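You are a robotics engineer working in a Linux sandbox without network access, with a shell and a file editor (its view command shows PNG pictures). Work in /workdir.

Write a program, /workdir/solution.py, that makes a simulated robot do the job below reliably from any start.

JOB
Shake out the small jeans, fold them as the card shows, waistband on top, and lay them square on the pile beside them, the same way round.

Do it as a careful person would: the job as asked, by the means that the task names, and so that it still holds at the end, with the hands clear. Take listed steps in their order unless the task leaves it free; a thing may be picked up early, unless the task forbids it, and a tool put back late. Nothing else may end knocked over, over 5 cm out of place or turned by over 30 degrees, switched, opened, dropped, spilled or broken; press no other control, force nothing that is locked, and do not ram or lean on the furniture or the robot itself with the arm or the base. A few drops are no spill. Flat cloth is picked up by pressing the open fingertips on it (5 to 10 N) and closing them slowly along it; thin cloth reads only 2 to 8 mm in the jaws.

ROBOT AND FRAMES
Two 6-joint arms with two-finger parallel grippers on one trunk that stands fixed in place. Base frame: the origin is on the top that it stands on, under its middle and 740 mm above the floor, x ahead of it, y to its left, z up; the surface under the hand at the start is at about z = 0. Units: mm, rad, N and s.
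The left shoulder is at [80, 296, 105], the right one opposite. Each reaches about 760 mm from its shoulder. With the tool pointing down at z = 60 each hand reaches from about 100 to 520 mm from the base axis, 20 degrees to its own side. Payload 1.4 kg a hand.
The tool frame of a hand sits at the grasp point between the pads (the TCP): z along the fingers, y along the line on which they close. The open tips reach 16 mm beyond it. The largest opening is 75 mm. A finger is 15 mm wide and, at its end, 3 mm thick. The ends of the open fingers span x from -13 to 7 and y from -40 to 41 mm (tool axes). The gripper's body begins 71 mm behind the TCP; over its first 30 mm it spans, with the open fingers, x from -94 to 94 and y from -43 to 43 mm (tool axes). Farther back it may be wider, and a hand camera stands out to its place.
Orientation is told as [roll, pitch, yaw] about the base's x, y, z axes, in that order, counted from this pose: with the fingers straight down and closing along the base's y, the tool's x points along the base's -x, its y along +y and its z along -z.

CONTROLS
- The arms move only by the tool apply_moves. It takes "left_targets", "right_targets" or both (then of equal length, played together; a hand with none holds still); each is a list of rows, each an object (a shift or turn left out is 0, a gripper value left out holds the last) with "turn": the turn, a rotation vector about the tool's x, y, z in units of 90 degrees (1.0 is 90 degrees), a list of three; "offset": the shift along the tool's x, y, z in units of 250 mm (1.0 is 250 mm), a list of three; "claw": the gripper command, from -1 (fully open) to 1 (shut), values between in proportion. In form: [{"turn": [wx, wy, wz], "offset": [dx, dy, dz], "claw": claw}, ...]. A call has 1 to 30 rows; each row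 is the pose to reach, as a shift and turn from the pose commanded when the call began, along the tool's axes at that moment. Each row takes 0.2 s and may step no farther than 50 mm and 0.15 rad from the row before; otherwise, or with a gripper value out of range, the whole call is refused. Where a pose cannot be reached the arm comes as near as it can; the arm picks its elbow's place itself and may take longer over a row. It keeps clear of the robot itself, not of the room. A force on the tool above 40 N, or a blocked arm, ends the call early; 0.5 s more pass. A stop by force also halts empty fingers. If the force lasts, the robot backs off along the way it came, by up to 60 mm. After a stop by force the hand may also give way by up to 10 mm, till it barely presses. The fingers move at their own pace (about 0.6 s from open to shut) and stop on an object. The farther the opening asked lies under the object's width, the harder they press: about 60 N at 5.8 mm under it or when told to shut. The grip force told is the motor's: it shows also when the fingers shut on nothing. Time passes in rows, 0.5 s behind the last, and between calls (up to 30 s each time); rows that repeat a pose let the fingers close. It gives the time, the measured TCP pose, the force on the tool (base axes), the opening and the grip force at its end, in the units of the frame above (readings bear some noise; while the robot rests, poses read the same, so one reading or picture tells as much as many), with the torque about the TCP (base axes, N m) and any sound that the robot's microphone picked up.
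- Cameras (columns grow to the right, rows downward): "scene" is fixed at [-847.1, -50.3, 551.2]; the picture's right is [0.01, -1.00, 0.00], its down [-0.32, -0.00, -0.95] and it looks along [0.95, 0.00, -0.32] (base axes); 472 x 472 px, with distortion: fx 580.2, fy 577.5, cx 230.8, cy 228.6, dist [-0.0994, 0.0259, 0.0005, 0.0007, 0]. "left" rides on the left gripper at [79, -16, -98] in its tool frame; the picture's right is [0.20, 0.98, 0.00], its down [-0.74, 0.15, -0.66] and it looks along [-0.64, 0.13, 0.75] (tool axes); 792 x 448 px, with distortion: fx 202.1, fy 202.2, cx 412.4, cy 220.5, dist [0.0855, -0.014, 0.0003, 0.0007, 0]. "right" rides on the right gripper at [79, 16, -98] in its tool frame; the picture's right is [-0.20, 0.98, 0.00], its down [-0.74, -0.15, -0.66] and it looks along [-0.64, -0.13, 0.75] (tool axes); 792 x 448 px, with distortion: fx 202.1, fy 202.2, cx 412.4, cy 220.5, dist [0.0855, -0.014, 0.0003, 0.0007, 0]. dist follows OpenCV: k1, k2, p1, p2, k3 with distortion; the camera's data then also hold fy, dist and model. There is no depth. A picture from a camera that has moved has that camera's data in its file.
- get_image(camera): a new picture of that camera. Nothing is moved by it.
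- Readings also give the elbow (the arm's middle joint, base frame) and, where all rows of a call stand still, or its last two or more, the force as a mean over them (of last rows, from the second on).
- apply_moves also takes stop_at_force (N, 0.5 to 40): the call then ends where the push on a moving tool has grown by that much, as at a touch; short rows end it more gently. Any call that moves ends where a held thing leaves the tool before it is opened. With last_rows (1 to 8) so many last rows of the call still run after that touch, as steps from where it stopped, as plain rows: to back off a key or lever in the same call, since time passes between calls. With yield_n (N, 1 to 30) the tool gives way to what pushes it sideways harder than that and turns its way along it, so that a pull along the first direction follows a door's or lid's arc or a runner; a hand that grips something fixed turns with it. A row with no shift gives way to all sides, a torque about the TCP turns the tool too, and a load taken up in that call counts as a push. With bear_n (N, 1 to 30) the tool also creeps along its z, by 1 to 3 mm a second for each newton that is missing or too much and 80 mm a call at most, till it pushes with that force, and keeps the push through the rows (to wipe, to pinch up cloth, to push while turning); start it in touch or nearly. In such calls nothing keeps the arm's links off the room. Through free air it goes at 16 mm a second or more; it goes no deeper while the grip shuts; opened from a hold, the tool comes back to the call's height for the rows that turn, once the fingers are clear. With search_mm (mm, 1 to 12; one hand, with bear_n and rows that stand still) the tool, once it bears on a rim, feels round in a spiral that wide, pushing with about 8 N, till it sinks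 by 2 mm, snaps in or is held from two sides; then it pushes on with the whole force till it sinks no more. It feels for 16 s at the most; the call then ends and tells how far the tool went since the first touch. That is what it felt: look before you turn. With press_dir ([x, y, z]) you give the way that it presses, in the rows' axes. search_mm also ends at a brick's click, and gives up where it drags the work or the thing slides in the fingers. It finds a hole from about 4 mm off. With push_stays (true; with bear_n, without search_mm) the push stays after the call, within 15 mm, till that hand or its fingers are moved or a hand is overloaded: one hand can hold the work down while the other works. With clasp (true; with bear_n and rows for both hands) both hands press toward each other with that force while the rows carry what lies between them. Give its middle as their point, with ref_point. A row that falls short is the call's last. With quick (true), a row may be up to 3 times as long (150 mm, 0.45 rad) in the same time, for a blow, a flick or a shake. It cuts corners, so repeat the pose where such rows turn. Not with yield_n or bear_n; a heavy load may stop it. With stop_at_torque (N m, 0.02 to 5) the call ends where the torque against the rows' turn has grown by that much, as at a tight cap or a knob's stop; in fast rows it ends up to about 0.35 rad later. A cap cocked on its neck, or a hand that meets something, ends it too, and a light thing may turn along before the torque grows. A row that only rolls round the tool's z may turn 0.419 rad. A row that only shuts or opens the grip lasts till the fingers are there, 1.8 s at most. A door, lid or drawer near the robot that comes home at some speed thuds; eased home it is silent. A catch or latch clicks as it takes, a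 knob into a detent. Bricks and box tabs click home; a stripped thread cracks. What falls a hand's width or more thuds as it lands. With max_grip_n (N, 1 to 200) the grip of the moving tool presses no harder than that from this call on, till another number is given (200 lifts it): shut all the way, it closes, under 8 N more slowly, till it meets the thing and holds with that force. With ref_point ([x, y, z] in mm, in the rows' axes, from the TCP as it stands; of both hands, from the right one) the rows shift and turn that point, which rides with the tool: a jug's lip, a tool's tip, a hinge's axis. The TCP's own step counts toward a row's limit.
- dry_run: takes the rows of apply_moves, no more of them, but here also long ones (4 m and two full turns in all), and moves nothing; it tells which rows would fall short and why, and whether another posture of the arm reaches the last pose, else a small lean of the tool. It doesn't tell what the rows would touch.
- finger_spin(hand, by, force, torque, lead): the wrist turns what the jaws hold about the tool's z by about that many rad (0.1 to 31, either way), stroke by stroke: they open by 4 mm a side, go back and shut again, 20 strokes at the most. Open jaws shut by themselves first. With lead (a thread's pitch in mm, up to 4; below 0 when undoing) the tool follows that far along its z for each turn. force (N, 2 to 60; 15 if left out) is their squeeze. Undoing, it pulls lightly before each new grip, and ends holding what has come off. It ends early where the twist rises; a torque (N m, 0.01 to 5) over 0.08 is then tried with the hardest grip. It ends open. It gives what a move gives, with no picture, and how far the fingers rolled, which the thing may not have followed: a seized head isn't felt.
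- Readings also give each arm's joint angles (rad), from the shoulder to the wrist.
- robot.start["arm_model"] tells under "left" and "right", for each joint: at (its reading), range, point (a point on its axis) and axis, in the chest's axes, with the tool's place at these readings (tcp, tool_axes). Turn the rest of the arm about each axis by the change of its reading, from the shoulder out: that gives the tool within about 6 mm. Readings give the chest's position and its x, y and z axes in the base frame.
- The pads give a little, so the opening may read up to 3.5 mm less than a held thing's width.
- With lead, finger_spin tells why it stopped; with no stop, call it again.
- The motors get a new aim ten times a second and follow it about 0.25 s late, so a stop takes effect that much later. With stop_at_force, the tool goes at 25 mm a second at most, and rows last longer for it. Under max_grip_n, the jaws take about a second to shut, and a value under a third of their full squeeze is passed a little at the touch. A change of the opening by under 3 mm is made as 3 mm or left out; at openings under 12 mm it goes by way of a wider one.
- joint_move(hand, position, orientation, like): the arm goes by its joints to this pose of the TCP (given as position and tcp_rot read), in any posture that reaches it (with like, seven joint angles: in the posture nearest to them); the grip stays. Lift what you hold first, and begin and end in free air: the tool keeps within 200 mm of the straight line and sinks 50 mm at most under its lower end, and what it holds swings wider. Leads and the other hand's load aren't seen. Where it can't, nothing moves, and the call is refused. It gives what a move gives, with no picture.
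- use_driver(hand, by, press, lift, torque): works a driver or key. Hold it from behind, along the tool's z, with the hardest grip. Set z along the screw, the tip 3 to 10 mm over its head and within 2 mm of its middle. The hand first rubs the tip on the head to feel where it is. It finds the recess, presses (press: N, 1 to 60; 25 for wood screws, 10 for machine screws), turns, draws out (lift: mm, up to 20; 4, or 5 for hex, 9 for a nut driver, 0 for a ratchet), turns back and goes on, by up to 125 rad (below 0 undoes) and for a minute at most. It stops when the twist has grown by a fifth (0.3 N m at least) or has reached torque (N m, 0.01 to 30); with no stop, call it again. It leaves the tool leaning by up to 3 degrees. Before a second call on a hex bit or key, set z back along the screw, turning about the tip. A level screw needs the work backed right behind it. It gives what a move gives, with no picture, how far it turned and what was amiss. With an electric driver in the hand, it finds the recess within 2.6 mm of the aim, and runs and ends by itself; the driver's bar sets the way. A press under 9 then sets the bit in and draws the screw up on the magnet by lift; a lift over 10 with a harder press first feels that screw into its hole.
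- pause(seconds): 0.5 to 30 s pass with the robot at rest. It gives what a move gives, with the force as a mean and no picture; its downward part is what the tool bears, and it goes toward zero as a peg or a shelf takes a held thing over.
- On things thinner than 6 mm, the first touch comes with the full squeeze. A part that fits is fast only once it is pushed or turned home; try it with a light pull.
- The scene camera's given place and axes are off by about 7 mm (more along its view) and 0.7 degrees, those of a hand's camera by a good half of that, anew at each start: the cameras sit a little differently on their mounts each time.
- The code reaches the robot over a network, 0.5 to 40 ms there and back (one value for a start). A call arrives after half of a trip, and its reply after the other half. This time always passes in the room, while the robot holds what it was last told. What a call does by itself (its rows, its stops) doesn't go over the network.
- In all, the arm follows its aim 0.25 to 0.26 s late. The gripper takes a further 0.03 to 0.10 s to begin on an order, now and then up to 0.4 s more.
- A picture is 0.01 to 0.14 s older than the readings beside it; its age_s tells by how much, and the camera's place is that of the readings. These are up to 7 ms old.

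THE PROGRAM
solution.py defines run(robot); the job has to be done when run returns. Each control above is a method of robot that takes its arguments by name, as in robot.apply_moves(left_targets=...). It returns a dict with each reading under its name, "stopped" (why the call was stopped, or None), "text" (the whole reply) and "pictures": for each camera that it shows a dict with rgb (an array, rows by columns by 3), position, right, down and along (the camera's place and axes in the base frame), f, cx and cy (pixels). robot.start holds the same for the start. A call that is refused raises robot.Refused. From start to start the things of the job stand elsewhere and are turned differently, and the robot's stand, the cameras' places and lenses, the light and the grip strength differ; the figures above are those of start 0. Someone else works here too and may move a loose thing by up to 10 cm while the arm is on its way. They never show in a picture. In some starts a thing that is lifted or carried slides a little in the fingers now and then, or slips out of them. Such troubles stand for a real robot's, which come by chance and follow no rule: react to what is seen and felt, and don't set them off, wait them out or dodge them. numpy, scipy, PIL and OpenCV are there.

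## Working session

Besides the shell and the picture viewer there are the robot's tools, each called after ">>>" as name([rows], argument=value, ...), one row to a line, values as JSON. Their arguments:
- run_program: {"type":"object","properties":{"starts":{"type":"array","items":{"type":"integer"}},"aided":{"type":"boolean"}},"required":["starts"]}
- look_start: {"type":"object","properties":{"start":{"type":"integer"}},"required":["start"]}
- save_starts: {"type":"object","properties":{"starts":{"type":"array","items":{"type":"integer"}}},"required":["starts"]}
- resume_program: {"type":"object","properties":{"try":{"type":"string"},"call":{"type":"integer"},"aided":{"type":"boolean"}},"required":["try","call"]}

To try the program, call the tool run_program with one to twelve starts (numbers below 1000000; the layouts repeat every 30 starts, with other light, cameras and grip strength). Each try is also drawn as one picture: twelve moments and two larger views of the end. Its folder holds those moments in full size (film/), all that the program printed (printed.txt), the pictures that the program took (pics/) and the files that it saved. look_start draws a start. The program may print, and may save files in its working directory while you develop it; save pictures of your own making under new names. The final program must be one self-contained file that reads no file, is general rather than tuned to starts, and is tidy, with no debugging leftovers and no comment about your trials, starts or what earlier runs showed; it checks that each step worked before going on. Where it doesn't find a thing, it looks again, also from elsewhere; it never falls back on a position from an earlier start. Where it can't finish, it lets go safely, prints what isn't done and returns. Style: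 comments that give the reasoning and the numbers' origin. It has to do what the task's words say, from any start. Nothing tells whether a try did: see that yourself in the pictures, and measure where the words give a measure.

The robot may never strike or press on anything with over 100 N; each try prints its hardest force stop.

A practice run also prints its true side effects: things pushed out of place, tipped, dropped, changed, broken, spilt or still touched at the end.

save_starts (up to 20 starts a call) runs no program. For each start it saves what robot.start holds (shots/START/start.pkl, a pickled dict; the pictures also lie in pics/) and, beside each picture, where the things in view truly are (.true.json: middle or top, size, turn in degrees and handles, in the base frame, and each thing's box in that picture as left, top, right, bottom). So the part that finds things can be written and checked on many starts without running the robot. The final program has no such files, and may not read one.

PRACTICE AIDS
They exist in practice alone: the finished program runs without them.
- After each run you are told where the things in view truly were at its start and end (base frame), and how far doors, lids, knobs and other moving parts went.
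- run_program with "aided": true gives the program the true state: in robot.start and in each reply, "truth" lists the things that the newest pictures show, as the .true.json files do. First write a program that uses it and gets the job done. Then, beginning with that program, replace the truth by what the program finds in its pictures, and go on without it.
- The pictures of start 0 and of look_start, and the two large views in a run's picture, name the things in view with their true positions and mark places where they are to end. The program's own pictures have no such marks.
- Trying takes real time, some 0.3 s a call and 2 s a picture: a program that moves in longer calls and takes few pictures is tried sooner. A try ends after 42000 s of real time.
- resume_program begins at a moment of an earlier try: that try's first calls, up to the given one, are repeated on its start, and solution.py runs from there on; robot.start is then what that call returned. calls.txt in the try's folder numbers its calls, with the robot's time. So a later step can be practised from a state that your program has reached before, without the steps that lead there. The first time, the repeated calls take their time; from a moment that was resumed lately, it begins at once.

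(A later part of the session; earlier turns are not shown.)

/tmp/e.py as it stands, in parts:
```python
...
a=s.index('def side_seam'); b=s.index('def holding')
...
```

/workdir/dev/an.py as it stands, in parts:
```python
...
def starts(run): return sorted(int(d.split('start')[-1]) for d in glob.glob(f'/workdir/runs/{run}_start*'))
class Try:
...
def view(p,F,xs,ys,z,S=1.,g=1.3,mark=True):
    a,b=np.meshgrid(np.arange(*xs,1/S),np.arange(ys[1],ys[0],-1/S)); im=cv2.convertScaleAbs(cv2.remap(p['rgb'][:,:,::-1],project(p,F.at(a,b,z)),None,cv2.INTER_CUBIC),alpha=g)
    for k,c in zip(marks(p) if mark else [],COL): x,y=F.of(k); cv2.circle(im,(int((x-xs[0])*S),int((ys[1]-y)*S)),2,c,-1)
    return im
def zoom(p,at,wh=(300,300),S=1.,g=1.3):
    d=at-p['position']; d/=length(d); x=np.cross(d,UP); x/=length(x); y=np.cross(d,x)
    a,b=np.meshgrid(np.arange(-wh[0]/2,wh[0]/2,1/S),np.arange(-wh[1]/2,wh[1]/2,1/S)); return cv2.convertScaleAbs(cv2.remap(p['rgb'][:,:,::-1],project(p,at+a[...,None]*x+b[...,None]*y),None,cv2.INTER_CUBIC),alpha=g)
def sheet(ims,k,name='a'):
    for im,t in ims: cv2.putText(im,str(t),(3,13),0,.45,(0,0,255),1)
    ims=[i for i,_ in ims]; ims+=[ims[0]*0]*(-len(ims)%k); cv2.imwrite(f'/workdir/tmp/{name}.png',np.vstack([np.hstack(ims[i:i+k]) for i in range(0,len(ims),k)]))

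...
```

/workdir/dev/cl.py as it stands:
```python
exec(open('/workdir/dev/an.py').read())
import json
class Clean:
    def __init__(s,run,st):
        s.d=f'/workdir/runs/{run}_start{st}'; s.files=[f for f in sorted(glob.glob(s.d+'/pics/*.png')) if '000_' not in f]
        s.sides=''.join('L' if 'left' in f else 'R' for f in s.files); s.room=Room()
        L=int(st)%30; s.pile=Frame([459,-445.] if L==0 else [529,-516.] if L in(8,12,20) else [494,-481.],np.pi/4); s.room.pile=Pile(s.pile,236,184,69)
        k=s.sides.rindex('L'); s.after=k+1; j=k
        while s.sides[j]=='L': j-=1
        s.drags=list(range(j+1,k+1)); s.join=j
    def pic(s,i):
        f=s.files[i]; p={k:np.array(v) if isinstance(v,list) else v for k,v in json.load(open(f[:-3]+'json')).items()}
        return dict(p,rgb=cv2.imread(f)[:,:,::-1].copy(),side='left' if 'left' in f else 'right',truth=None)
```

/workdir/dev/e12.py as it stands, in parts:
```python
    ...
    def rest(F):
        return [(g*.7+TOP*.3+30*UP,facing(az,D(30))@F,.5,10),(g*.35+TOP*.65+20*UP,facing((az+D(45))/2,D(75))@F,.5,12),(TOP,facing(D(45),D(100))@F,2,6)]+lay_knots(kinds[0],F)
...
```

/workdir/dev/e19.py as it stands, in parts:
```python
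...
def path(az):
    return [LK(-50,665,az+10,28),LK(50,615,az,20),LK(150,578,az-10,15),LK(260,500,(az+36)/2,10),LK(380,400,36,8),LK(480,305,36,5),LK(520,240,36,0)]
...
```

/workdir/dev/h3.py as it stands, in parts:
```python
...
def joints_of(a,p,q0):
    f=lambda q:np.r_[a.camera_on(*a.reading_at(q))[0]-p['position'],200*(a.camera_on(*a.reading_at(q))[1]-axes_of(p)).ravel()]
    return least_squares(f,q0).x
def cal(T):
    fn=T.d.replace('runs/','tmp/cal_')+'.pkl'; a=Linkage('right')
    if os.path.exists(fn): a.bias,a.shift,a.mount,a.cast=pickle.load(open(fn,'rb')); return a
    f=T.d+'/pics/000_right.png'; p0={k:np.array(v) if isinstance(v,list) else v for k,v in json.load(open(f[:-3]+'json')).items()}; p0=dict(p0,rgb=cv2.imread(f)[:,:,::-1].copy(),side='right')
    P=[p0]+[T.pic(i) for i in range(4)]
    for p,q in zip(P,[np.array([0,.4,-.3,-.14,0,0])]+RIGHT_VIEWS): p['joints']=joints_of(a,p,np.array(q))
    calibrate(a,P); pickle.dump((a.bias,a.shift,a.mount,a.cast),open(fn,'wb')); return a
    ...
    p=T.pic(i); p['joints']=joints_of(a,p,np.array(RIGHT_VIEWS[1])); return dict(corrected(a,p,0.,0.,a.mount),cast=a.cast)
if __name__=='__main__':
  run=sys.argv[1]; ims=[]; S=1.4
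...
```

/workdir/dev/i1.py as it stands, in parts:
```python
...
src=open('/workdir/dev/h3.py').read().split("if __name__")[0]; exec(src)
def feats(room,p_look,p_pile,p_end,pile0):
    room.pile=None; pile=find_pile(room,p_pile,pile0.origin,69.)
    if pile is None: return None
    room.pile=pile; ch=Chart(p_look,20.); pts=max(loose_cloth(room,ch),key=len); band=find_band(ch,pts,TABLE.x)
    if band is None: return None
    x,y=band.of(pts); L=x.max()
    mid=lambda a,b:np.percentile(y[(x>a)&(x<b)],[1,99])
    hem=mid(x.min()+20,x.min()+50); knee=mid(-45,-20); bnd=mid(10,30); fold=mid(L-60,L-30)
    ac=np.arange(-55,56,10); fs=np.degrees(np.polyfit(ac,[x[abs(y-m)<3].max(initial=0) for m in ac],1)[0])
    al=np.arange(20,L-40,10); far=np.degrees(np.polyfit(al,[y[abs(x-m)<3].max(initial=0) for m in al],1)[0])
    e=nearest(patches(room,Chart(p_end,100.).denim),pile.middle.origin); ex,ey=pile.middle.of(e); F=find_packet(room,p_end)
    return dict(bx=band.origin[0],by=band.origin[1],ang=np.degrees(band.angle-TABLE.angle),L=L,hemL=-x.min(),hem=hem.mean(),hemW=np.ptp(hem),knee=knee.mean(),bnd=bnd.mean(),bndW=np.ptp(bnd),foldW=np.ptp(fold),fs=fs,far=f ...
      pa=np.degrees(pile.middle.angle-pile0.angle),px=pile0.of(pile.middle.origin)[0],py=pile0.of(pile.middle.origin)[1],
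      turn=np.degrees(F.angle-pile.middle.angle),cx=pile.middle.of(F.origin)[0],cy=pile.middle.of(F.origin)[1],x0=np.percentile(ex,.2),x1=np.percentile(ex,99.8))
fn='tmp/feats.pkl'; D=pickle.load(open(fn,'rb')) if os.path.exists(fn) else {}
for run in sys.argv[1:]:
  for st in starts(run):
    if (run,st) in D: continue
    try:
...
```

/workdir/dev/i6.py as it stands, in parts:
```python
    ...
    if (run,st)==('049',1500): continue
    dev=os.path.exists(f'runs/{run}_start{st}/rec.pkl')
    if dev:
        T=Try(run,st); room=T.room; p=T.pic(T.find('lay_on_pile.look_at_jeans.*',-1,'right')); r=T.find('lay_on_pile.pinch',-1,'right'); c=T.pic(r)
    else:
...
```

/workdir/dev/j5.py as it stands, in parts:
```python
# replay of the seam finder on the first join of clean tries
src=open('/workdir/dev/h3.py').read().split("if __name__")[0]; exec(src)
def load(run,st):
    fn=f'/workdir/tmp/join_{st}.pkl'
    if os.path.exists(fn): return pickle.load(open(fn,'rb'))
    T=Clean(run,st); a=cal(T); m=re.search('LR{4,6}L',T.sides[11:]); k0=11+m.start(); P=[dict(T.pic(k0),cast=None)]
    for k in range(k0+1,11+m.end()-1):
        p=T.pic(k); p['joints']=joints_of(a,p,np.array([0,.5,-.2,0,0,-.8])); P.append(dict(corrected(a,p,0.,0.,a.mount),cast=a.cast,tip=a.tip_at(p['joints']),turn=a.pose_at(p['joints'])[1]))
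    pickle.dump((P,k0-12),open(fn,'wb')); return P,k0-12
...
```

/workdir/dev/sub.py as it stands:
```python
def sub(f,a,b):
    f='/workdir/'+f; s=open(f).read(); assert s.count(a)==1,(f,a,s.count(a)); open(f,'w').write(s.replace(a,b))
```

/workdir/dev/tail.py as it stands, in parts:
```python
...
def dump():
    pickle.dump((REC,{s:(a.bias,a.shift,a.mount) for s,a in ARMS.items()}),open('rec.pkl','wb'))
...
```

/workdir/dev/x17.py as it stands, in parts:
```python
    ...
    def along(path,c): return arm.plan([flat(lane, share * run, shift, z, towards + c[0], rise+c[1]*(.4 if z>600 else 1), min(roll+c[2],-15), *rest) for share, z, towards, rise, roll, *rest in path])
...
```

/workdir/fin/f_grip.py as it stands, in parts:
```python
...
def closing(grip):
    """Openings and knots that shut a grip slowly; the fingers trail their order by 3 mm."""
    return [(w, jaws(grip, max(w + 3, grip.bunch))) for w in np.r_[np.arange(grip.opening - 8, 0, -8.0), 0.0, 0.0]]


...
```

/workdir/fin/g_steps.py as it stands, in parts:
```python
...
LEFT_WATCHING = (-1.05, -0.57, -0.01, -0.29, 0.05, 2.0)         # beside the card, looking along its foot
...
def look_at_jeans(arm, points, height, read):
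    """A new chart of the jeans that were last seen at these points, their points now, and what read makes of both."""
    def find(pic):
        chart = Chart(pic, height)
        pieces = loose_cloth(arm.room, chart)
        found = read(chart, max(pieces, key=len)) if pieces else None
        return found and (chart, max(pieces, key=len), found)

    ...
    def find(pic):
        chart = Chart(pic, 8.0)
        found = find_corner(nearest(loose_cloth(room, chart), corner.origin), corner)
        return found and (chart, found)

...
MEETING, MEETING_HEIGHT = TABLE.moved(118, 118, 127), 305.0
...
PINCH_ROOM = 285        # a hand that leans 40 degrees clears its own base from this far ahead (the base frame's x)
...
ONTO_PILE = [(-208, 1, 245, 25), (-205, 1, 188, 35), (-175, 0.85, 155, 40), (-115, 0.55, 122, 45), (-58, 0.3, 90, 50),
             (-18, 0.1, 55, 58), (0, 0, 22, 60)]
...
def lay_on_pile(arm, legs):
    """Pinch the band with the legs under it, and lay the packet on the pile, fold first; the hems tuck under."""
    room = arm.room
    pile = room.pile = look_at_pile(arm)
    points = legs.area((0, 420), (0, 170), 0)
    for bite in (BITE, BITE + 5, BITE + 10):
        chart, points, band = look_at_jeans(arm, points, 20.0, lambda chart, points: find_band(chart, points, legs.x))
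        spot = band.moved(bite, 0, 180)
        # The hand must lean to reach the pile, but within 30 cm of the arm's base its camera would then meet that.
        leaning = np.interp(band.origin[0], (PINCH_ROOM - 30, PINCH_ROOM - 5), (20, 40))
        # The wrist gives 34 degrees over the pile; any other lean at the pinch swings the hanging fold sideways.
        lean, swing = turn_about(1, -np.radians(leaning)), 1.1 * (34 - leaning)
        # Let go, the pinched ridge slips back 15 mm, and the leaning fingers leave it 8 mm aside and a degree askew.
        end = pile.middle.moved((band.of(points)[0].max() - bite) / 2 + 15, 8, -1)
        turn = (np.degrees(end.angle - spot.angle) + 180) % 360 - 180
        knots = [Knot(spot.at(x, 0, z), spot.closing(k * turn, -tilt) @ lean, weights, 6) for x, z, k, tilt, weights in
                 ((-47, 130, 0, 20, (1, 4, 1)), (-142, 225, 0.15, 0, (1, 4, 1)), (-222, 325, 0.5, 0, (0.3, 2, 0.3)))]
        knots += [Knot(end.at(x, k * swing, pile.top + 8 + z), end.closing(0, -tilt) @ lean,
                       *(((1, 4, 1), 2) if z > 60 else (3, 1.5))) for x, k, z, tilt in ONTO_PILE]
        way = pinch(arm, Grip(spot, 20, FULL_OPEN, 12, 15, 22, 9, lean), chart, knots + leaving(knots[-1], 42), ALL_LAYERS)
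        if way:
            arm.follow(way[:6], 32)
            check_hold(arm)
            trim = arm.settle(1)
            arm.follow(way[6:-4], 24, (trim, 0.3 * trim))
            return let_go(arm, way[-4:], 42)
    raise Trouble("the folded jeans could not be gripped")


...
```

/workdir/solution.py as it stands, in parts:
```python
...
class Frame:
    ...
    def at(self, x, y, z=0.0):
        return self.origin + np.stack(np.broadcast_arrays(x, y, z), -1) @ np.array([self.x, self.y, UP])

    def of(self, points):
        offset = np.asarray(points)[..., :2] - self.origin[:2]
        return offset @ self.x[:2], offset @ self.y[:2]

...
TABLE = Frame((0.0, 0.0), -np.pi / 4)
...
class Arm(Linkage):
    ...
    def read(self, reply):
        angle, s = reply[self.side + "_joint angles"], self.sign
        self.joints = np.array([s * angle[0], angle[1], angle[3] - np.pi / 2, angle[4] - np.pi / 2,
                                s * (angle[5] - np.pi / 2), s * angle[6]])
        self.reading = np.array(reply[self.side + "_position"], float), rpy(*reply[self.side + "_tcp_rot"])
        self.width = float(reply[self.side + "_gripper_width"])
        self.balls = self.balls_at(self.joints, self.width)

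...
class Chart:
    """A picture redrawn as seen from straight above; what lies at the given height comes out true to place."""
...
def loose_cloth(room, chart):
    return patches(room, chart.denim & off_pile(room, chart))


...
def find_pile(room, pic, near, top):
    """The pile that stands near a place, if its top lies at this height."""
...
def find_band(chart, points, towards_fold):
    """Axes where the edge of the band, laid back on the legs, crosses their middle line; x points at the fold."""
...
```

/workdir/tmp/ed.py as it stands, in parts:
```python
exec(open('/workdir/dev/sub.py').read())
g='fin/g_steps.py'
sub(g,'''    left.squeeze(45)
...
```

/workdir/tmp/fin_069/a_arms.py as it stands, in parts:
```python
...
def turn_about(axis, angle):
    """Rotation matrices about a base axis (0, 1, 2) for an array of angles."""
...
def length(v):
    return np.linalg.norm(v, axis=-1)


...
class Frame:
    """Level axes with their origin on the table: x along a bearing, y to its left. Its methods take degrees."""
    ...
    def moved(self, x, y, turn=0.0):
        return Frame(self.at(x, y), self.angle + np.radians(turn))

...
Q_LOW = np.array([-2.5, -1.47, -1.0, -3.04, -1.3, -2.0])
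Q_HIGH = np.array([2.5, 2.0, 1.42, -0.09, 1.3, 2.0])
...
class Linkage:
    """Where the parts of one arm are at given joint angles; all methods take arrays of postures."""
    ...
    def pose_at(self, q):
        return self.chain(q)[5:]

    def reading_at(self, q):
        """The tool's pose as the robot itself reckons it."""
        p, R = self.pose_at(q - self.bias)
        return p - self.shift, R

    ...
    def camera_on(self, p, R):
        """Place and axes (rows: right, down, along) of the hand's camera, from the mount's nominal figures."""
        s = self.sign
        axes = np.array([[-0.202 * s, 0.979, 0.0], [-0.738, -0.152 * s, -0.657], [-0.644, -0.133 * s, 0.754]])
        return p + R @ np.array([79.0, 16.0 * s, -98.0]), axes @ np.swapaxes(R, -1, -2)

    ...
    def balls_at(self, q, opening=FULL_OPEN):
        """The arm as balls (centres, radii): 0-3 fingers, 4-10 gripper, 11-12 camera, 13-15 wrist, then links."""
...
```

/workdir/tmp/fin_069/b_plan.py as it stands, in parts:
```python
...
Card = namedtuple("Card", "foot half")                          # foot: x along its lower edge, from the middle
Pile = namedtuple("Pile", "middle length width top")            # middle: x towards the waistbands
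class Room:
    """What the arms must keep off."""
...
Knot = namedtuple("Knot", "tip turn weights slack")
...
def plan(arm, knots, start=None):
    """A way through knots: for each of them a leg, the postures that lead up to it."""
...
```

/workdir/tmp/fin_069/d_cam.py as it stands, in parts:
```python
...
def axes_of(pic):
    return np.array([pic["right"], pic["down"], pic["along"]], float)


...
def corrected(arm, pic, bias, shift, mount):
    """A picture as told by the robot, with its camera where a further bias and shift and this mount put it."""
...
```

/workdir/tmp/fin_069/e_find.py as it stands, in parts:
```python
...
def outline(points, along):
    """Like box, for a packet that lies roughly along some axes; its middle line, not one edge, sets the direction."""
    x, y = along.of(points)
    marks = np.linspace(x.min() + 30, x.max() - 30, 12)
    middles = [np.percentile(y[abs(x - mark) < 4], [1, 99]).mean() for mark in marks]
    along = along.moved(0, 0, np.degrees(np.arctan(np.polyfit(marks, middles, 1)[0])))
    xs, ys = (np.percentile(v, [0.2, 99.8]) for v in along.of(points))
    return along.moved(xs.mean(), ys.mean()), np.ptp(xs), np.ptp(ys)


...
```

```bash
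cd /workdir; grep -n "def outline\|def find_band\|^from scipy" fin/*.py; sed -n '/^class Chart/,/^def area/p' solution.py; cat > dev/l3.py <<'E'
# the packet's axes with and without filling what the fingers hide
src=open('/workdir/dev/i1.py').read(); head,rest=src.split("def feats"); exec(head)
from scipy.spatial import Delaunay
old_outline=outline
def hull_outline(points,along):
    hull=Delaunay(cv2.convexHull(points[:,:2].astype(np.float32))[:,0])
    return old_outline(Chart.POINTS[hull.find_simplex(Chart.POINTS[...,:2])>=0],along)
IM=[]
def feats(room,p_look,p_pile,p_end,pile0):
    global outline
    room.pile=None; room.pile=find_pile(room,p_pile,pile0.origin,69.); ch=Chart(p_look,20.); pts=max(loose_cloth(room,ch),key=len)
    outline=old_outline; a=find_band(ch,pts,TABLE.x); outline=hull_outline; b=find_band(ch,pts,TABLE.x)
    d=np.r_[a.of(b.at(38,0))[1],(np.degrees(b.angle-a.angle)+180)%360-180]
    x,y=b.of(pts); ac=np.arange(-55,56,10); fs=np.degrees(np.polyfit(ac,[x[abs(y-m)<3].max(initial=0) for m in ac],1)[0])
    if abs(d[1])>2 or abs(fs)>6.5:
        im=view(p_look,TABLE,(160,580),(-40,260),20,.85,mark=False)
        for F,c in((a,(0,0,255)),(b,(0,255,0))):
            u,v=TABLE.of(F.at([0,220],0)); cv2.line(im,*[(int((i-160)*.85),int((260-j)*.85)) for i,j in zip(u,v)],c,1)
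        IM.append((im,'%s/%s d %.0f fs %.0f'%(run,st,d[1],fs)))
    return dict(dy=d[0],da=d[1],fs=fs)
exec(rest[rest.index("fn='tmp/feats.pkl'"):].replace('feats.pkl','feats2.pkl').replace("if (run,st) in D: continue","pass"))
sheet(IM,5,'b'); E=pickle.load(open('tmp/feats.pkl','rb')); K=[k for k in D if k in E and k not in(('049',1500),('065',3794),('045',1361))]
g=lambda S,t:np.array([S[k][t] for k in K]); print(len(K)); print(np.percentile(g(D,'da'),[0,5,10,25,50,75,90,100]),np.percentile(g(D,'dy'),[0,10,25,50,75,90,95,100]))
ok=abs(g(D,'da'))<2; y=g(E,'turn')[ok]; x=g(D,'fs')[ok]; c=np.polyfit(x,y,1); print(ok.sum(),y.mean(),y.std(),c.tolist(),(y-np.polyval(c,x)).std(),np.polyfit(x,g(E,'cy')[ok],1).tolist())
print('hidden',g(E,'turn')[~ok],g(D,'fs')[~ok]); print(np.sort(y)[[0,1,2,3,-6,-5,-4,-3,-2,-1]],np.sort(y-np.polyval(c,x))[[0,1,2,3,-6,-5,-4,-3,-2,-1]])
E
time python3 dev/l3.py 045 046 047 048 049 052 053 054 057 058 065 068 069
```

```text
fin/a_arms.py:17:from scipy import ndimage
fin/a_arms.py:18:from scipy.linalg import block_diag
fin/a_arms.py:19:from scipy.optimize import least_squares
fin/a_arms.py:20:from scipy.spatial.transform import Rotation
fin/e_find.py:63:def outline(points, along):
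fin/e_find.py:150:def find_band(chart, points, towards_fold):
class Chart:
    """A picture redrawn as seen from straight above; what lies at the given height comes out true to place."""
    CELL = 2.0
    POINTS = TABLE.at(*np.meshgrid(np.arange(-200, 1000, CELL), np.arange(-280, 500, CELL), indexing="ij"))

    def __init__(self, pic, height):
        self.height, self.eye = height, pic["position"]
        self.rgb, self.seen = sampled(pic, self.POINTS + height * UP)
        self.seen &= length((self.POINTS - pic["position"])[..., :2]) < 2.0 * pic["position"][2]    # not too slanting
        # Blue against red, counted from the light table's, doesn't change with shade or colour cast.
        blue, light = np.log((self.rgb[..., 2] + 8) / (self.rgb[..., 0] + 8)), self.rgb.sum(-1)
        if not self.seen.any():
            raise Trouble("the camera doesn't show the table")
        self.cast = pic.get("cast") or np.median(blue[self.seen & (light >= np.percentile(light[self.seen], 70))])
        self.blue = blue - self.cast
        self.light = light / (np.percentile(light[self.seen], 80) + 1)
        # Denim has 0.3 to 0.6; closing bridges its yellow stitches.
        self.denim = ndimage.binary_closing(self.seen & (ndimage.gaussian_filter(self.blue, 0.7) > 0.14), iterations=2)


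def viewpoint(arm, points, avoid=()):
    """A posture from which the hand's camera sees all these points, from as near and as steeply as it can."""
    lens = arm.robot.start["pictures"][arm.side]
    free = ndimage.distance_transform_edt(unhidden(arm.side, lens["rgb"].shape))

    def merit(q):
        place, axes = arm.camera_on(*arm.pose_at(q))
        sight = points - place[:, None]
        far, uv = length(sight), pixels(lens, sight @ np.swapaxes(axes, 1, 2))
        margin = ndimage.map_coordinates(free, [uv[..., 1], uv[..., 0]], order=0)
        balls, radii = arm.balls_at(q)
        balls = balls[:, None, 16:] - place[:, None, None]
        along = np.clip((balls * sight[:, :, None]).sum(-1) / far[..., None] ** 2, 0, 1)
        hidden = (length(balls - along[..., None] * sight[:, :, None]) < radii[16:]).any(-1)
        sharp = (sight[..., 2] / far) ** 2 * 400 / np.maximum(far, 220)
        value = (np.clip(margin / 20, 0, 1) * ~hidden * (3 + sharp)).mean(-1) - 0.1 * abs(q - arm.aim).max(-1)
        for taken in avoid:
            value -= np.maximum(1 - length(place - taken) / 120, 0)
        return np.where(arm.room.clearance(arm, q, PEEK, 110.0) > 22, value, -9)

    rng = np.random.default_rng(0)
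    q = rng.uniform([-1.0, -1.2, -1.0, -1.6, -1.2, -1.95], [1.0, 0.8, 1.0, -0.12, 1.2, 1.95], (2500, 6))
    q[:, 0] += bearing(points.mean(0) - arm.base)
    for spread in (0.3, 0.2, 0.1):
        best = q[np.argsort(-merit(q))[:12]]
        q = np.vstack([best, np.repeat(best, 50, 0) + rng.normal(0, spread, (600, 6))])
        q = np.clip(q, Q_LOW + 0.03, Q_HIGH - 0.03)
    return q[merit(q).argmax()]


def look_for(arm, points, find, name):
    """What find makes of a picture of these points. While it gives None, the hand looks again from elsewhere."""
    places = []
    for _ in range(3):
        arm.go(viewpoint(arm, points, places))
        pic = arm.picture()
        found = find(pic)
        if found is not None:
            return found
        places.append(pic["position"])
        points = points + 0.3 * (points - points.mean(0))
    raise Trouble("%s was not found" % name)


# ------------------------------------------------------------------ calibration
# The hand lies degrees from where it is read, which is centimetres in a picture from 40 cm. The table's mottling
# must look the same from every posture; that gives the joints' hidden angles, and so the true camera and fingertips.
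def corrected(arm, pic, bias, shift, mount):
    """A picture as told by the robot, with its camera where a further bias and shift and this mount put it."""
    p0, R0 = arm.reading_at(pic["joints"])
    p1, R1 = arm.pose_at(pic["joints"] + bias)
    off = arm.camera_on(p1 + shift + R1 @ mount[:3], R1)[0] - arm.camera_on(p0, R0)[0]
    right, down, along = axes_of(pic) @ (R1 @ rotmat(mount[3:]) @ R0.T).T
    return dict(pic, position=pic["position"] + off, right=right, down=down, along=along)


def mottling(chart):
    """The fine pattern of the bare table, and where it shows."""
    light = np.log(chart.light + 0.03)
    bare = chart.seen & (ndimage.gaussian_filter(light, 1) > -0.4) & (abs(ndimage.gaussian_filter(chart.blue, 1.5)) < 0.07)
    bare = cv2.erode(bare.astype(np.float32), np.ones((9, 9)))
    fine, broad = (cv2.GaussianBlur(light * bare, (0, 0), s) / (cv2.GaussianBlur(bare, (0, 0), s) + 1e-4)
                   for s in (1.2, 4))
    spots = (fine - broad) * bare
    return np.clip(spots / (np.sqrt((spots ** 2).sum() / (bare.sum() + 1)) + 1e-6), -3, 3).astype(np.float32), bare


def same_spots(first, second, search, half=20):
    """Pairs of places where two mottlings show the same patch of table; search and half count cells."""
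    (a, a_bare), (b, b_bare), pairs, wide = first, second, [], half + search
    for i in range(wide, a.shape[0] - wide, half):
        for j in range(wide, a.shape[1] - wide, half):
            patch = np.s_[i - half:i + half + 1, j - half:j + half + 1]
            if min(a_bare[patch].mean(), b_bare[patch].mean()) < 0.5:
                continue
            fit = cv2.matchTemplate(b[i - wide:i + wide + 1, j - wide:j + wide + 1], a[patch], cv2.TM_CCORR_NORMED)
            r, c = np.unravel_index(fit.argmax(), fit.shape)
            if fit[r, c] > 0.35 and 0 < r < 2 * search and 0 < c < 2 * search:
                dr, dc = ((v[0] - v[2]) / (2 * (v[0] + v[2]) - 4 * v[1] - 1e-9)
                          for v in (fit[r - 1:r + 2, c], fit[r, c - 1:c + 2]))
                off = (r + dr - search) * TABLE.x + (c + dc - search) * TABLE.y
                pairs.append([Chart.POINTS[i, j], Chart.POINTS[i, j] + Chart.CELL * off])
    return np.reshape(pairs, (-1, 2, 3))


def calibrate(arm, pics, known=()):
    """Find an arm's bias from pictures taken before any was known; returns them corrected, or None.

    The first picture is the one from the start. Corrected pictures of the other hand tie the two arms together.
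    """
    home = pics[0]["joints"]
    level = 4.0 if known else 1e-3
    # How large each unknown may be, by the robot's description: degrees at the wrist, millimetres elsewhere.
    spread = np.r_[1e-4, 0.008, 0.008, 0.05, 0.05, 0.05, level, level, 4.0, [2.0] * 3, [0.005] * 3]

    def model(x):
        # The fingertips are read nearly right where the arm starts, which ties the chart to the base.
        x = x * spread
        return x[:6], arm.pose_at(home)[0] - arm.pose_at(home + x[:6])[0] + x[6:9], x[9:]

    def views(x):
        return [corrected(arm, pic, *model(x)) for pic in pics] + list(known)

    def on_table(pic, sights):
        d = sights @ axes_of(pic)
        return (pic["position"] - d * pic["position"][2] / d[:, 2:])[:, :2]

    def gaps(x):
        now = views(x)
        return np.concatenate([on_table(now[i], a) - on_table(now[j], b) for i, j, a, b in links])

    def misfit(x, scale):
        g = gaps(x) / scale
        size = length(g)[:, None] + 1e-9
        return np.r_[0.5 * (g / size * np.sqrt(np.log1p(size ** 2))).ravel(), x]      # false pairs count little

    x = np.zeros(len(spread))
    for search, scales in ((32, (12.0, 4.0)), (10, (2.5,)), (5, (1.5,))):
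        now, links = views(x), []
        patterns = [mottling(Chart(pic, 0.0)) for pic in now]
        for i, j in ((i, j) for i in range(len(now)) for j in range(min(i, len(pics)))):
            pairs = same_spots(patterns[i], patterns[j], search)
            links.append((i, j, *((pairs[:, k] - now[n]["position"]) @ axes_of(now[n]).T for k, n in enumerate((i, j)))))
        if sum(len(link[2]) for link in links) < 25:
            return None
        for scale in scales:
            x = least_squares(misfit, x, args=(scale,), max_nfev=30).x
    if np.median(length(gaps(x))) > 4.0:        # a good fit leaves about a cell
        return None
    now = views(x)
    arm.bias, arm.shift, arm.mount = model(x)
    arm.cast = np.median([Chart(pic, 0.0).cast for pic in now[1:4]])      # close views may show too little of the table
    return now[:len(pics)]


# ------------------------------------------------------------------ finding things
def agreement(pics, points, contrast):
    """How well pictures from different places agree on the marks at a grid of points; only a true surface scores."""
    marks = []
    for pic in pics:
        rgb, seen = sampled(pic, points)
        light = np.log(rgb[..., 0] + 10)
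        spots = cv2.GaussianBlur(light, (0, 0), 0.8) - cv2.GaussianBlur(light, (0, 0), 2.0)
        marks.append(np.tanh(spots / contrast) * ndimage.binary_erosion(seen, iterations=4, border_value=1))
    return np.sum(marks, 0) ** 2 - np.square(marks).sum(0)


def find_card(pics):
    """The card: the leaning plane on which the pictures agree about its print."""
    def columns(foot, cell):
        x, s = np.meshgrid(np.arange(-400, 400, cell), np.arange(0, CARD_TOP / np.cos(CARD_LEAN), cell))
        return x[0], agreement(pics, foot.at(x, s * np.sin(CARD_LEAN), s * np.cos(CARD_LEAN)), 0.15).sum(0)

    foot = TABLE.moved(380, 240)        # the middle of the back of the table
    for cell, step, n in ((8.0, 16.0, 6), (4.0, 5.0, 2)):
        feet = [foot.moved(0, i * step, j * step / 4.4) for i in range(-n, n + 1) for j in range(-n, n + 1)]
        foot = max(feet, key=lambda f: columns(f, cell)[1].sum())
    x, score = columns(foot, cell)
    first, last = (x[np.argmax(np.cumsum(score) > share * score.sum())] for share in (0.06, 0.94))
    if 280 < last - first < 460:        # the print fills most of its width, but is not quite centred
        return Card(foot.moved((first + last) / 2 + 15, 0), CARD_HALF + 20)


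def patches(room, denim):
    """The points of each piece of denim that lies in front of the card, whose print is blue too."""
    denim = denim & (room.card.foot.of(Chart.POINTS)[1] < 20) & (length(Chart.POINTS) > MAST_FOOT)
    labels, n = ndimage.label(ndimage.binary_fill_holes(ndimage.binary_opening(denim, iterations=2)))
    pieces = [Chart.POINTS[labels == k + 1] for k in range(n)]
    return [piece for piece in pieces if area(piece) > 12000]       # a third of a folded pair


def area(points):
058 3453 TypeError("unsupported operand type(s) for -: 'NoneType' and 'float'")
146
[-9.  -2.2 -1.1 -0.2  0.1  0.4  0.7  1.2] [-2.7 -1.5 -1.  -0.5  0.1  2.5  4.5 12.5]
137 1.5933518007600067 2.811064426764753 [-0.46314810212625473, 0.865630364151533] 2.6944863651256368 [0.08877774810824202, 0.7145683175882684]
hidden [-3.5 -3.   0.9 -3.4 -2.2 -0.9 -2.1 -4.4 -0.5] [ 0.3  1.3  0.2 -0.1 -2.   0.9 -0.2  1.1 -0.2]
[-4.2 -4.  -4.  -3.8  6.9  7.4  7.5  8.3  8.5  8.6] [-5.8 -5.5 -4.9 -4.4  5.1  5.1  5.9  6.9  7.   7.2]
real	1m3.585s
user	1m9.431s
sys	0m5.772s
```

View /workdir/tmp/b.png

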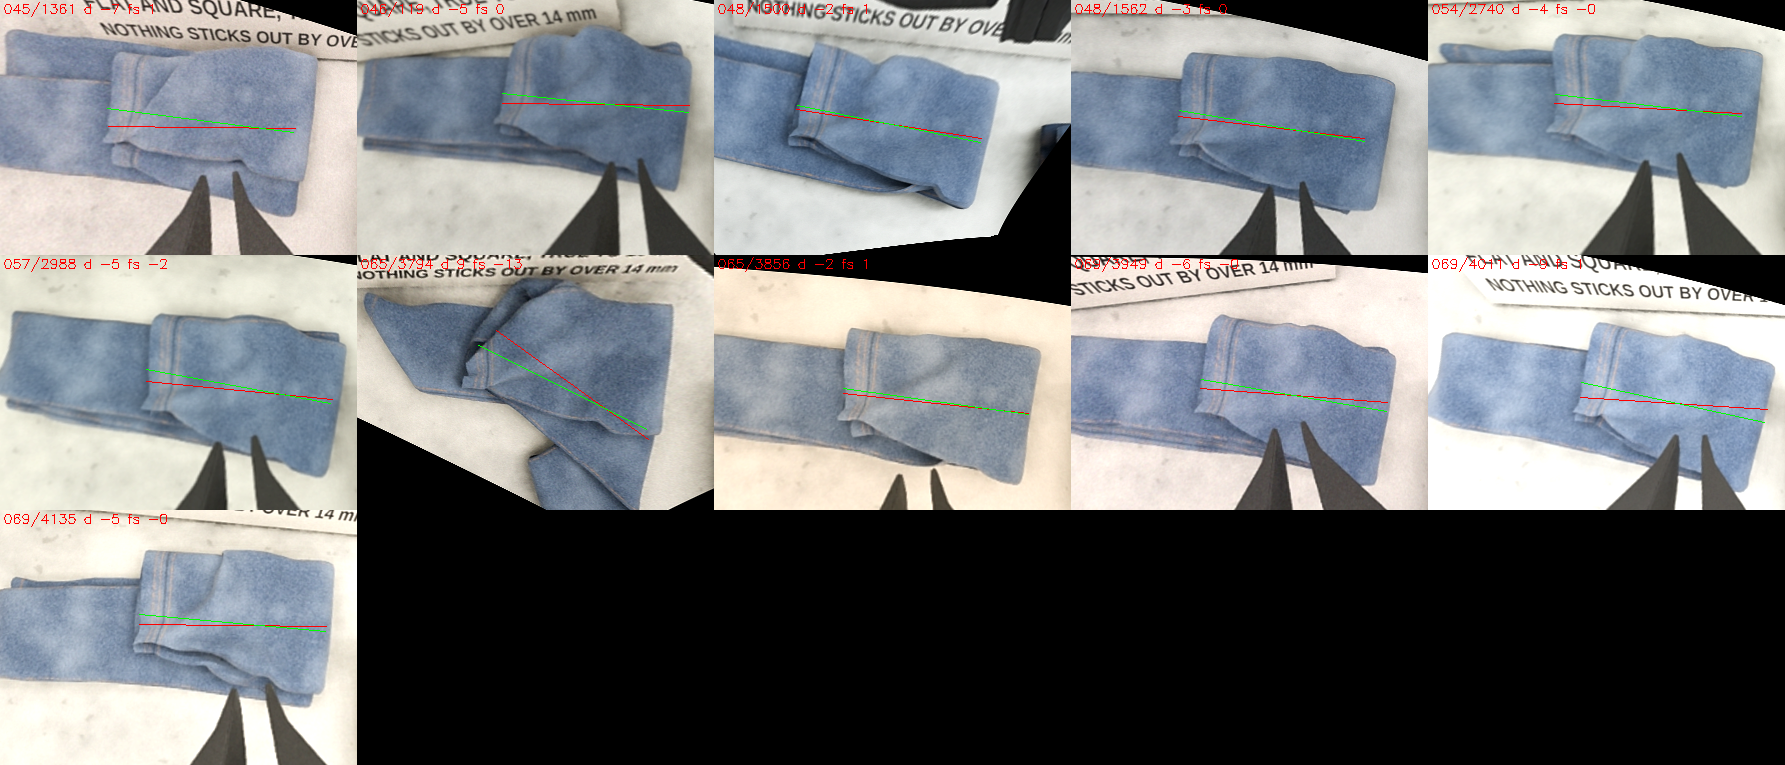

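```bash
cd /workdir; cat > dev/l4.py <<'E'
# the legs' near edge in the close picture against the far one, and the landing
src=open('/workdir/dev/h3.py').read().split("if __name__")[0]; exec(src)
def solve(T,a,i):
    p=T.pic(i); rng=np.random.default_rng(0)
    for k in range(60):
        q=joints_of(a,p,rng.uniform([-.5,-1,-.8,-1.9,-1,-1.9],[1.2,.6,1.2,-.2,1,1.9])); c=a.camera_on(*a.reading_at(q)); err=length(c[0]-p['position'])+200*abs(c[1]-axes_of(p)).max()
        if err<3 and (q>Q_LOW-.1).all() and (q<Q_HIGH+.1).all(): p['joints']=q; return dict(corrected(a,p,0.,0.,a.mount),cast=a.cast)
E=pickle.load(open('tmp/feats.pkl','rb')); H=pickle.load(open('tmp/feats2.pkl','rb')); D={}
for run,st in E:
    if (run,st) in(('049',1500),('065',3794),('045',1361)): continue
    try:
        if os.path.exists(f'runs/{run}_start{st}/rec.pkl'):
            T=Try(run,st); a=T.arms['right']; far=T.pic(T.find('lay_on_pile.look_at_jeans.*',-1,'right')); near=T.pic(T.find('lay_on_pile.pinch',-1,'right'))
        else:
            T=Clean(run,st); a=cal(T); T.room.card=Card(TABLE.moved(380,270),230.); far,near=solve(T,a,-3),solve(T,a,-2)
        e=E[run,st]; band=Frame((e['bx'],e['by']),np.radians(e['ang'])+TABLE.angle); out=[]
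        near=dict(near,cast=Chart(far,0.).cast)
        for p in(far,near):
            x,y=band.of(Chart.POINTS[ndimage.binary_opening(Chart(p,4.).denim,iterations=2)]); m=np.arange(-70,-9,10)
            out.append(np.mean([y[(abs(x-k)<3)&(y>-130)].min() for k in m]))
        D[run,st]=dict(e,d=out[1]-out[0],dy=H[run,st]['dy'],**{'b%d'%i:np.degrees(a.bias[i]) for i in range(1,6)})
    except Exception as ex: print(run,st,repr(ex))
pickle.dump(D,open('tmp/feats3.pkl','wb')); g=lambda t:np.array([v[t] for v in D.values()]); ok=abs(g('d')-np.median(g('d')))<15
print(ok.sum(),len(ok),np.percentile(g('d'),[0,5,25,50,75,95,100]))
for t in('turn','cy','cx'):
    print(t,{f:round(np.corrcoef(g(f)[ok],g(t)[ok])[0,1],2) for f in('d','dy','b1','b2','b3','b4','b5','hem','knee','foldW','bndW','hemL','bx','by')})
E
time python3 dev/l4.py
```

```text
132 146 [25.5 32.7 41.5 48.2 52.9 60.2 68.4]
turn {'d': np.float64(0.12), 'dy': np.float64(-0.3), 'b1': np.float64(-0.06), 'b2': np.float64(0.13), 'b3': np.float64(-0.15), 'b4': np.float64(0.03), 'b5': np.float64(-0.34), 'hem': np.float64(-0.1), 'knee': np.float64(-0.03), 'foldW': np.float64(0.2), 'bndW': np.float64(-0.07), 'hemL': np.float64(0.11), 'bx': np.float64(0.13), 'by': np.float64(-0.09)}
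cy {'d': np.float64(-0.08), 'dy': np.float64(0.17), 'b1': np.float64(0.07), 'b2': np.float64(-0.0), 'b3': np.float64(0.33), 'b4': np.float64(0.14), 'b5': np.float64(0.19), 'hem': np.float64(-0.01), 'knee': np.float64(-0.05), 'foldW': np.float64(-0.29), 'bndW': np.float64(-0.14), 'hemL': np.float64(-0.12), 'bx': np.float64(0.02), 'by': np.float64(0.14)}
cx {'d': np.float64(0.05), 'dy': np.float64(-0.11), 'b1': np.float64(-0.02), 'b2': np.float64(0.06), 'b3': np.float64(-0.24), 'b4': np.float64(-0.26), 'b5': np.float64(0.03), 'hem': np.float64(-0.04), 'knee': np.float64(-0.08), 'foldW': np.float64(-0.06), 'bndW': np.float64(0.1), 'hemL': np.float64(-0.15), 'bx': np.float64(-0.13), 'by': np.float64(-0.1)}
real	0m26.453s
user	0m22.763s
sys	0m3.575s
```

```bash
cd /workdir; cat > dev/l5.py <<'E'
# planned lean at the pinch and over the pile against the landing
exec(open('/workdir/dev/cl.py').read())
D=pickle.load(open('tmp/feats3.pkl','rb')); out={}
L=Linkage('left'); L.balls=L.balls_at(np.array(LEFT_WATCHING))
for (run,st),e in D.items():
    a=Linkage('right'); a.other=L
    if os.path.exists(f'runs/{run}_start{st}/rec.pkl'): a.bias,a.shift,a.mount=pickle.load(open(f'runs/{run}_start{st}/rec.pkl','rb'))[1]['right']
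    else: a.bias,a.shift,a.mount,_=pickle.load(open(f'/workdir/tmp/cal_{run}_start{st}.pkl','rb'))
    n=st%30; P=Frame([459,-445.] if n==0 else [529,-516.] if n in(8,12,20) else [494,-481.],np.pi/4); a.room=Room(); a.room.card=Card(TABLE.moved(380,270),230.); pile=a.room.pile=Pile(P,238,186,69)
    band=Frame((e['bx'],e['by']),np.radians(e['ang'])+TABLE.angle); spot=band.moved(38,0,180)
    leaning=np.interp(band.origin[0],(PINCH_ROOM-30,PINCH_ROOM-5),(20,40)); lean,swing=turn_about(1,-np.radians(leaning)),1.1*(34-leaning)
    end=pile.middle.moved((e['L']-38)/2+15,8,-1); turn=(np.degrees(end.angle-spot.angle)+180)%360-180
    knots=[Knot(spot.at(-222,0,325),spot.closing(.5*turn,0)@lean,(.3,2,.3),6)]+[Knot(end.at(x,k*swing,pile.top+8+z),end.closing(0,-tilt)@lean,*(((1,4,1),2) if z>60 else(3,1.5))) for x,k,z,tilt in ONTO_PILE[:5]]
    way=plan(a,knots); q=np.array([l[-1] for l in way[1:4]]); R=a.pose_at(q)[1]@lean.T; ax=R[:,:,0]
    out[run,st]=dict(e,leaning=leaning,swing=swing,tilt=np.degrees(np.arcsin(ax[:2,2])).mean(),yaw=np.degrees(np.arcsin(ax[:2]@end.x)).mean())
    if len(out)<4: print(q.round(2).tolist(),ax.round(2).tolist())
pickle.dump(out,open('tmp/feats4.pkl','wb'))
E
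time python3 dev/l5.py; python3 - <<'E'
import pickle,numpy as np
D=pickle.load(open('/workdir/tmp/feats4.pkl','rb'))
for k,v in D.items(): v['new']=float(k[0]>='057')
g=lambda t:np.array([v[t] for v in D.values()])
for f in('tilt','yaw','leaning','b5','b3'): print(f,g(f).mean().round(1),g(f).std().round(1))
def fit(t,S):
    A=np.c_[np.ones(len(D)),np.array([g(s)-(0 if s in('dy','new') else g(s).mean()) for s in S]).T]; y=g(t); c=np.linalg.pinv(A)@y; r=y-A@c; H=A@np.linalg.pinv(A)
    print(t,'%.2f'%y.std(),'loo %.2f'%np.sqrt(((r/(1-np.diag(H)))**2).mean()),*['%s %.2f±%.2f'%v for v in zip(['c']+S,c,r.std()*np.sqrt(np.diag(np.linalg.inv(A.T@A))))])
for t in('tilt','yaw'): fit(t,['b3','b4','b5','pu','leaning'])
for t in('turn','cy','cx'):
    fit(t,['dy','new','tilt','yaw','leaning']); fit(t,['dy','new','b3','b4','b5','pu','leaning'])
E
```

```text
[[-0.32, 0.4, -0.9, -0.21, 0.67, 0.05], [-0.28, 0.5, -0.81, -0.16, 0.79, 0.09], [-0.19, 0.57, -0.77, -0.16, 0.88, 0.16]] [[-0.73, 0.64, -0.22], [-0.73, 0.68, -0.07], [-0.73, 0.68, -0.04]]
[[-0.34, 0.39, -0.86, -0.26, 0.65, 0.01], [-0.3, 0.47, -0.75, -0.23, 0.77, 0.05], [-0.21, 0.54, -0.71, -0.24, 0.86, 0.12]] [[-0.72, 0.68, -0.16], [-0.7, 0.71, -0.02], [-0.7, 0.71, 0.01]]
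[[-0.39, 0.37, -0.87, -0.29, 0.58, 0.04], [-0.34, 0.45, -0.75, -0.26, 0.7, 0.08], [-0.25, 0.51, -0.69, -0.27, 0.8, 0.16]] [[-0.71, 0.69, -0.12], [-0.68, 0.73, 0.02], [-0.68, 0.73, 0.05]]
tilt -4.2 1.5
yaw -1.2 0.9
leaning 39.8 1.1
b5 0.1 2.1
b3 0.7 2.1
tilt 1.49 loo 0.61 c -4.20±0.05 b3 0.28±0.02 b4 0.02±0.03 b5 0.05±0.02 pu -0.06±0.00 leaning 0.94±0.05
yaw 0.91 loo 0.38 c -1.18±0.03 b3 0.21±0.02 b4 0.05±0.02 b5 0.05±0.02 pu -0.04±0.00 leaning 0.55±0.03
turn 2.89 loo 2.70 c 1.47±0.27 dy -0.49±0.10 new -0.12±0.45 tilt 0.23±0.55 yaw -1.24±0.90 leaning 0.38±0.24
turn 2.89 loo 2.54 c 1.44±0.25 dy -0.43±0.09 new -0.05±0.42 b3 -0.25±0.10 b4 -0.24±0.14 b5 -0.43±0.10 pu 0.03±0.01 leaning -0.04±0.19
cy 5.33 loo 5.22 c 0.69±0.52 dy 0.62±0.19 new -0.03±0.89 tilt -2.60±1.08 yaw 4.92±1.76 leaning -0.11±0.46
cy 5.33 loo 4.95 c 0.88±0.49 dy 0.48±0.17 new -0.52±0.83 b3 0.76±0.20 b4 0.57±0.27 b5 0.67±0.20 pu 0.02±0.03 leaning -0.08±0.37
cx 5.63 loo 5.42 c 3.23±0.54 dy -0.26±0.20 new -3.27±0.91 tilt 3.80±1.11 yaw -7.23±1.81 leaning 0.92±0.48
cx 5.63 loo 5.35 c 3.06±0.52 dy -0.11±0.19 new -2.84±0.88 b3 -0.61±0.21 b4 -1.16±0.29 b5 -0.15±0.22 pu 0.02±0.03 leaning 0.82±0.39
real	1m35.185s
user	1m49.391s
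sys	0m10.213s
```

```bash
cd /workdir; python3 - <<'E'
exec(open('dev/sub.py').read())
sub('fin/a_arms.py','from scipy.spatial.transform','from scipy.spatial import Delaunay\nfrom scipy.spatial.transform')
sub('fin/e_find.py','''sets the direction."""
    x, y = along.of(points)
''','''sets the direction."""
    hull = Delaunay(cv2.convexHull(points[:, :2].astype(np.float32))[:, 0])     # fills any notch that the fingers hide
    points = Chart.POINTS[hull.find_simplex(Chart.POINTS[..., :2]) >= 0]
    x, y = along.of(points)
''')
sub('fin/g_steps.py','''        spot = band.moved(bite, 0, 180)
''','''        spot = band.moved(bite, -2, 180)        # it hangs straight from just beside its middle line; 2 mm make a degree
''')
E
dev/mk.sh; cat > dev/l6.py <<'E'
exec(open('/workdir/dev/an.py').read())
ims=[]
for run,st in [('070',4042)]+[('068',s) for s in starts('068')][:11]:
    T=Try(run,st); fs={c:sorted(glob.glob(f'{T.d}/pics/*_{c}.png')) for c in('left','right','scene')}
    for r in T.rec[::-1]: r['file']=fs[r['side']].pop()
    R=[r for r in T.rec if r['tag'].startswith('grip_flat')]; k=[i for i,r in enumerate(R) if r['width']>70]
    pick=[[r for r in R[k[0]:] if r['side']=='right'][0],R[k[-1]]]+[r for r in R[k[-1]+1:] if r['side']!='scene'][:2]
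    for r in pick: ims.append((zoom(T.pic(r),MEETING.at(45,0,255),(170,170),1.36,1.6),'%d %s %.1f'%(st,r['side'],r['width'])))
sheet(ims,8,'b')
E
python3 dev/l6.py
```

```text
(no output)
```

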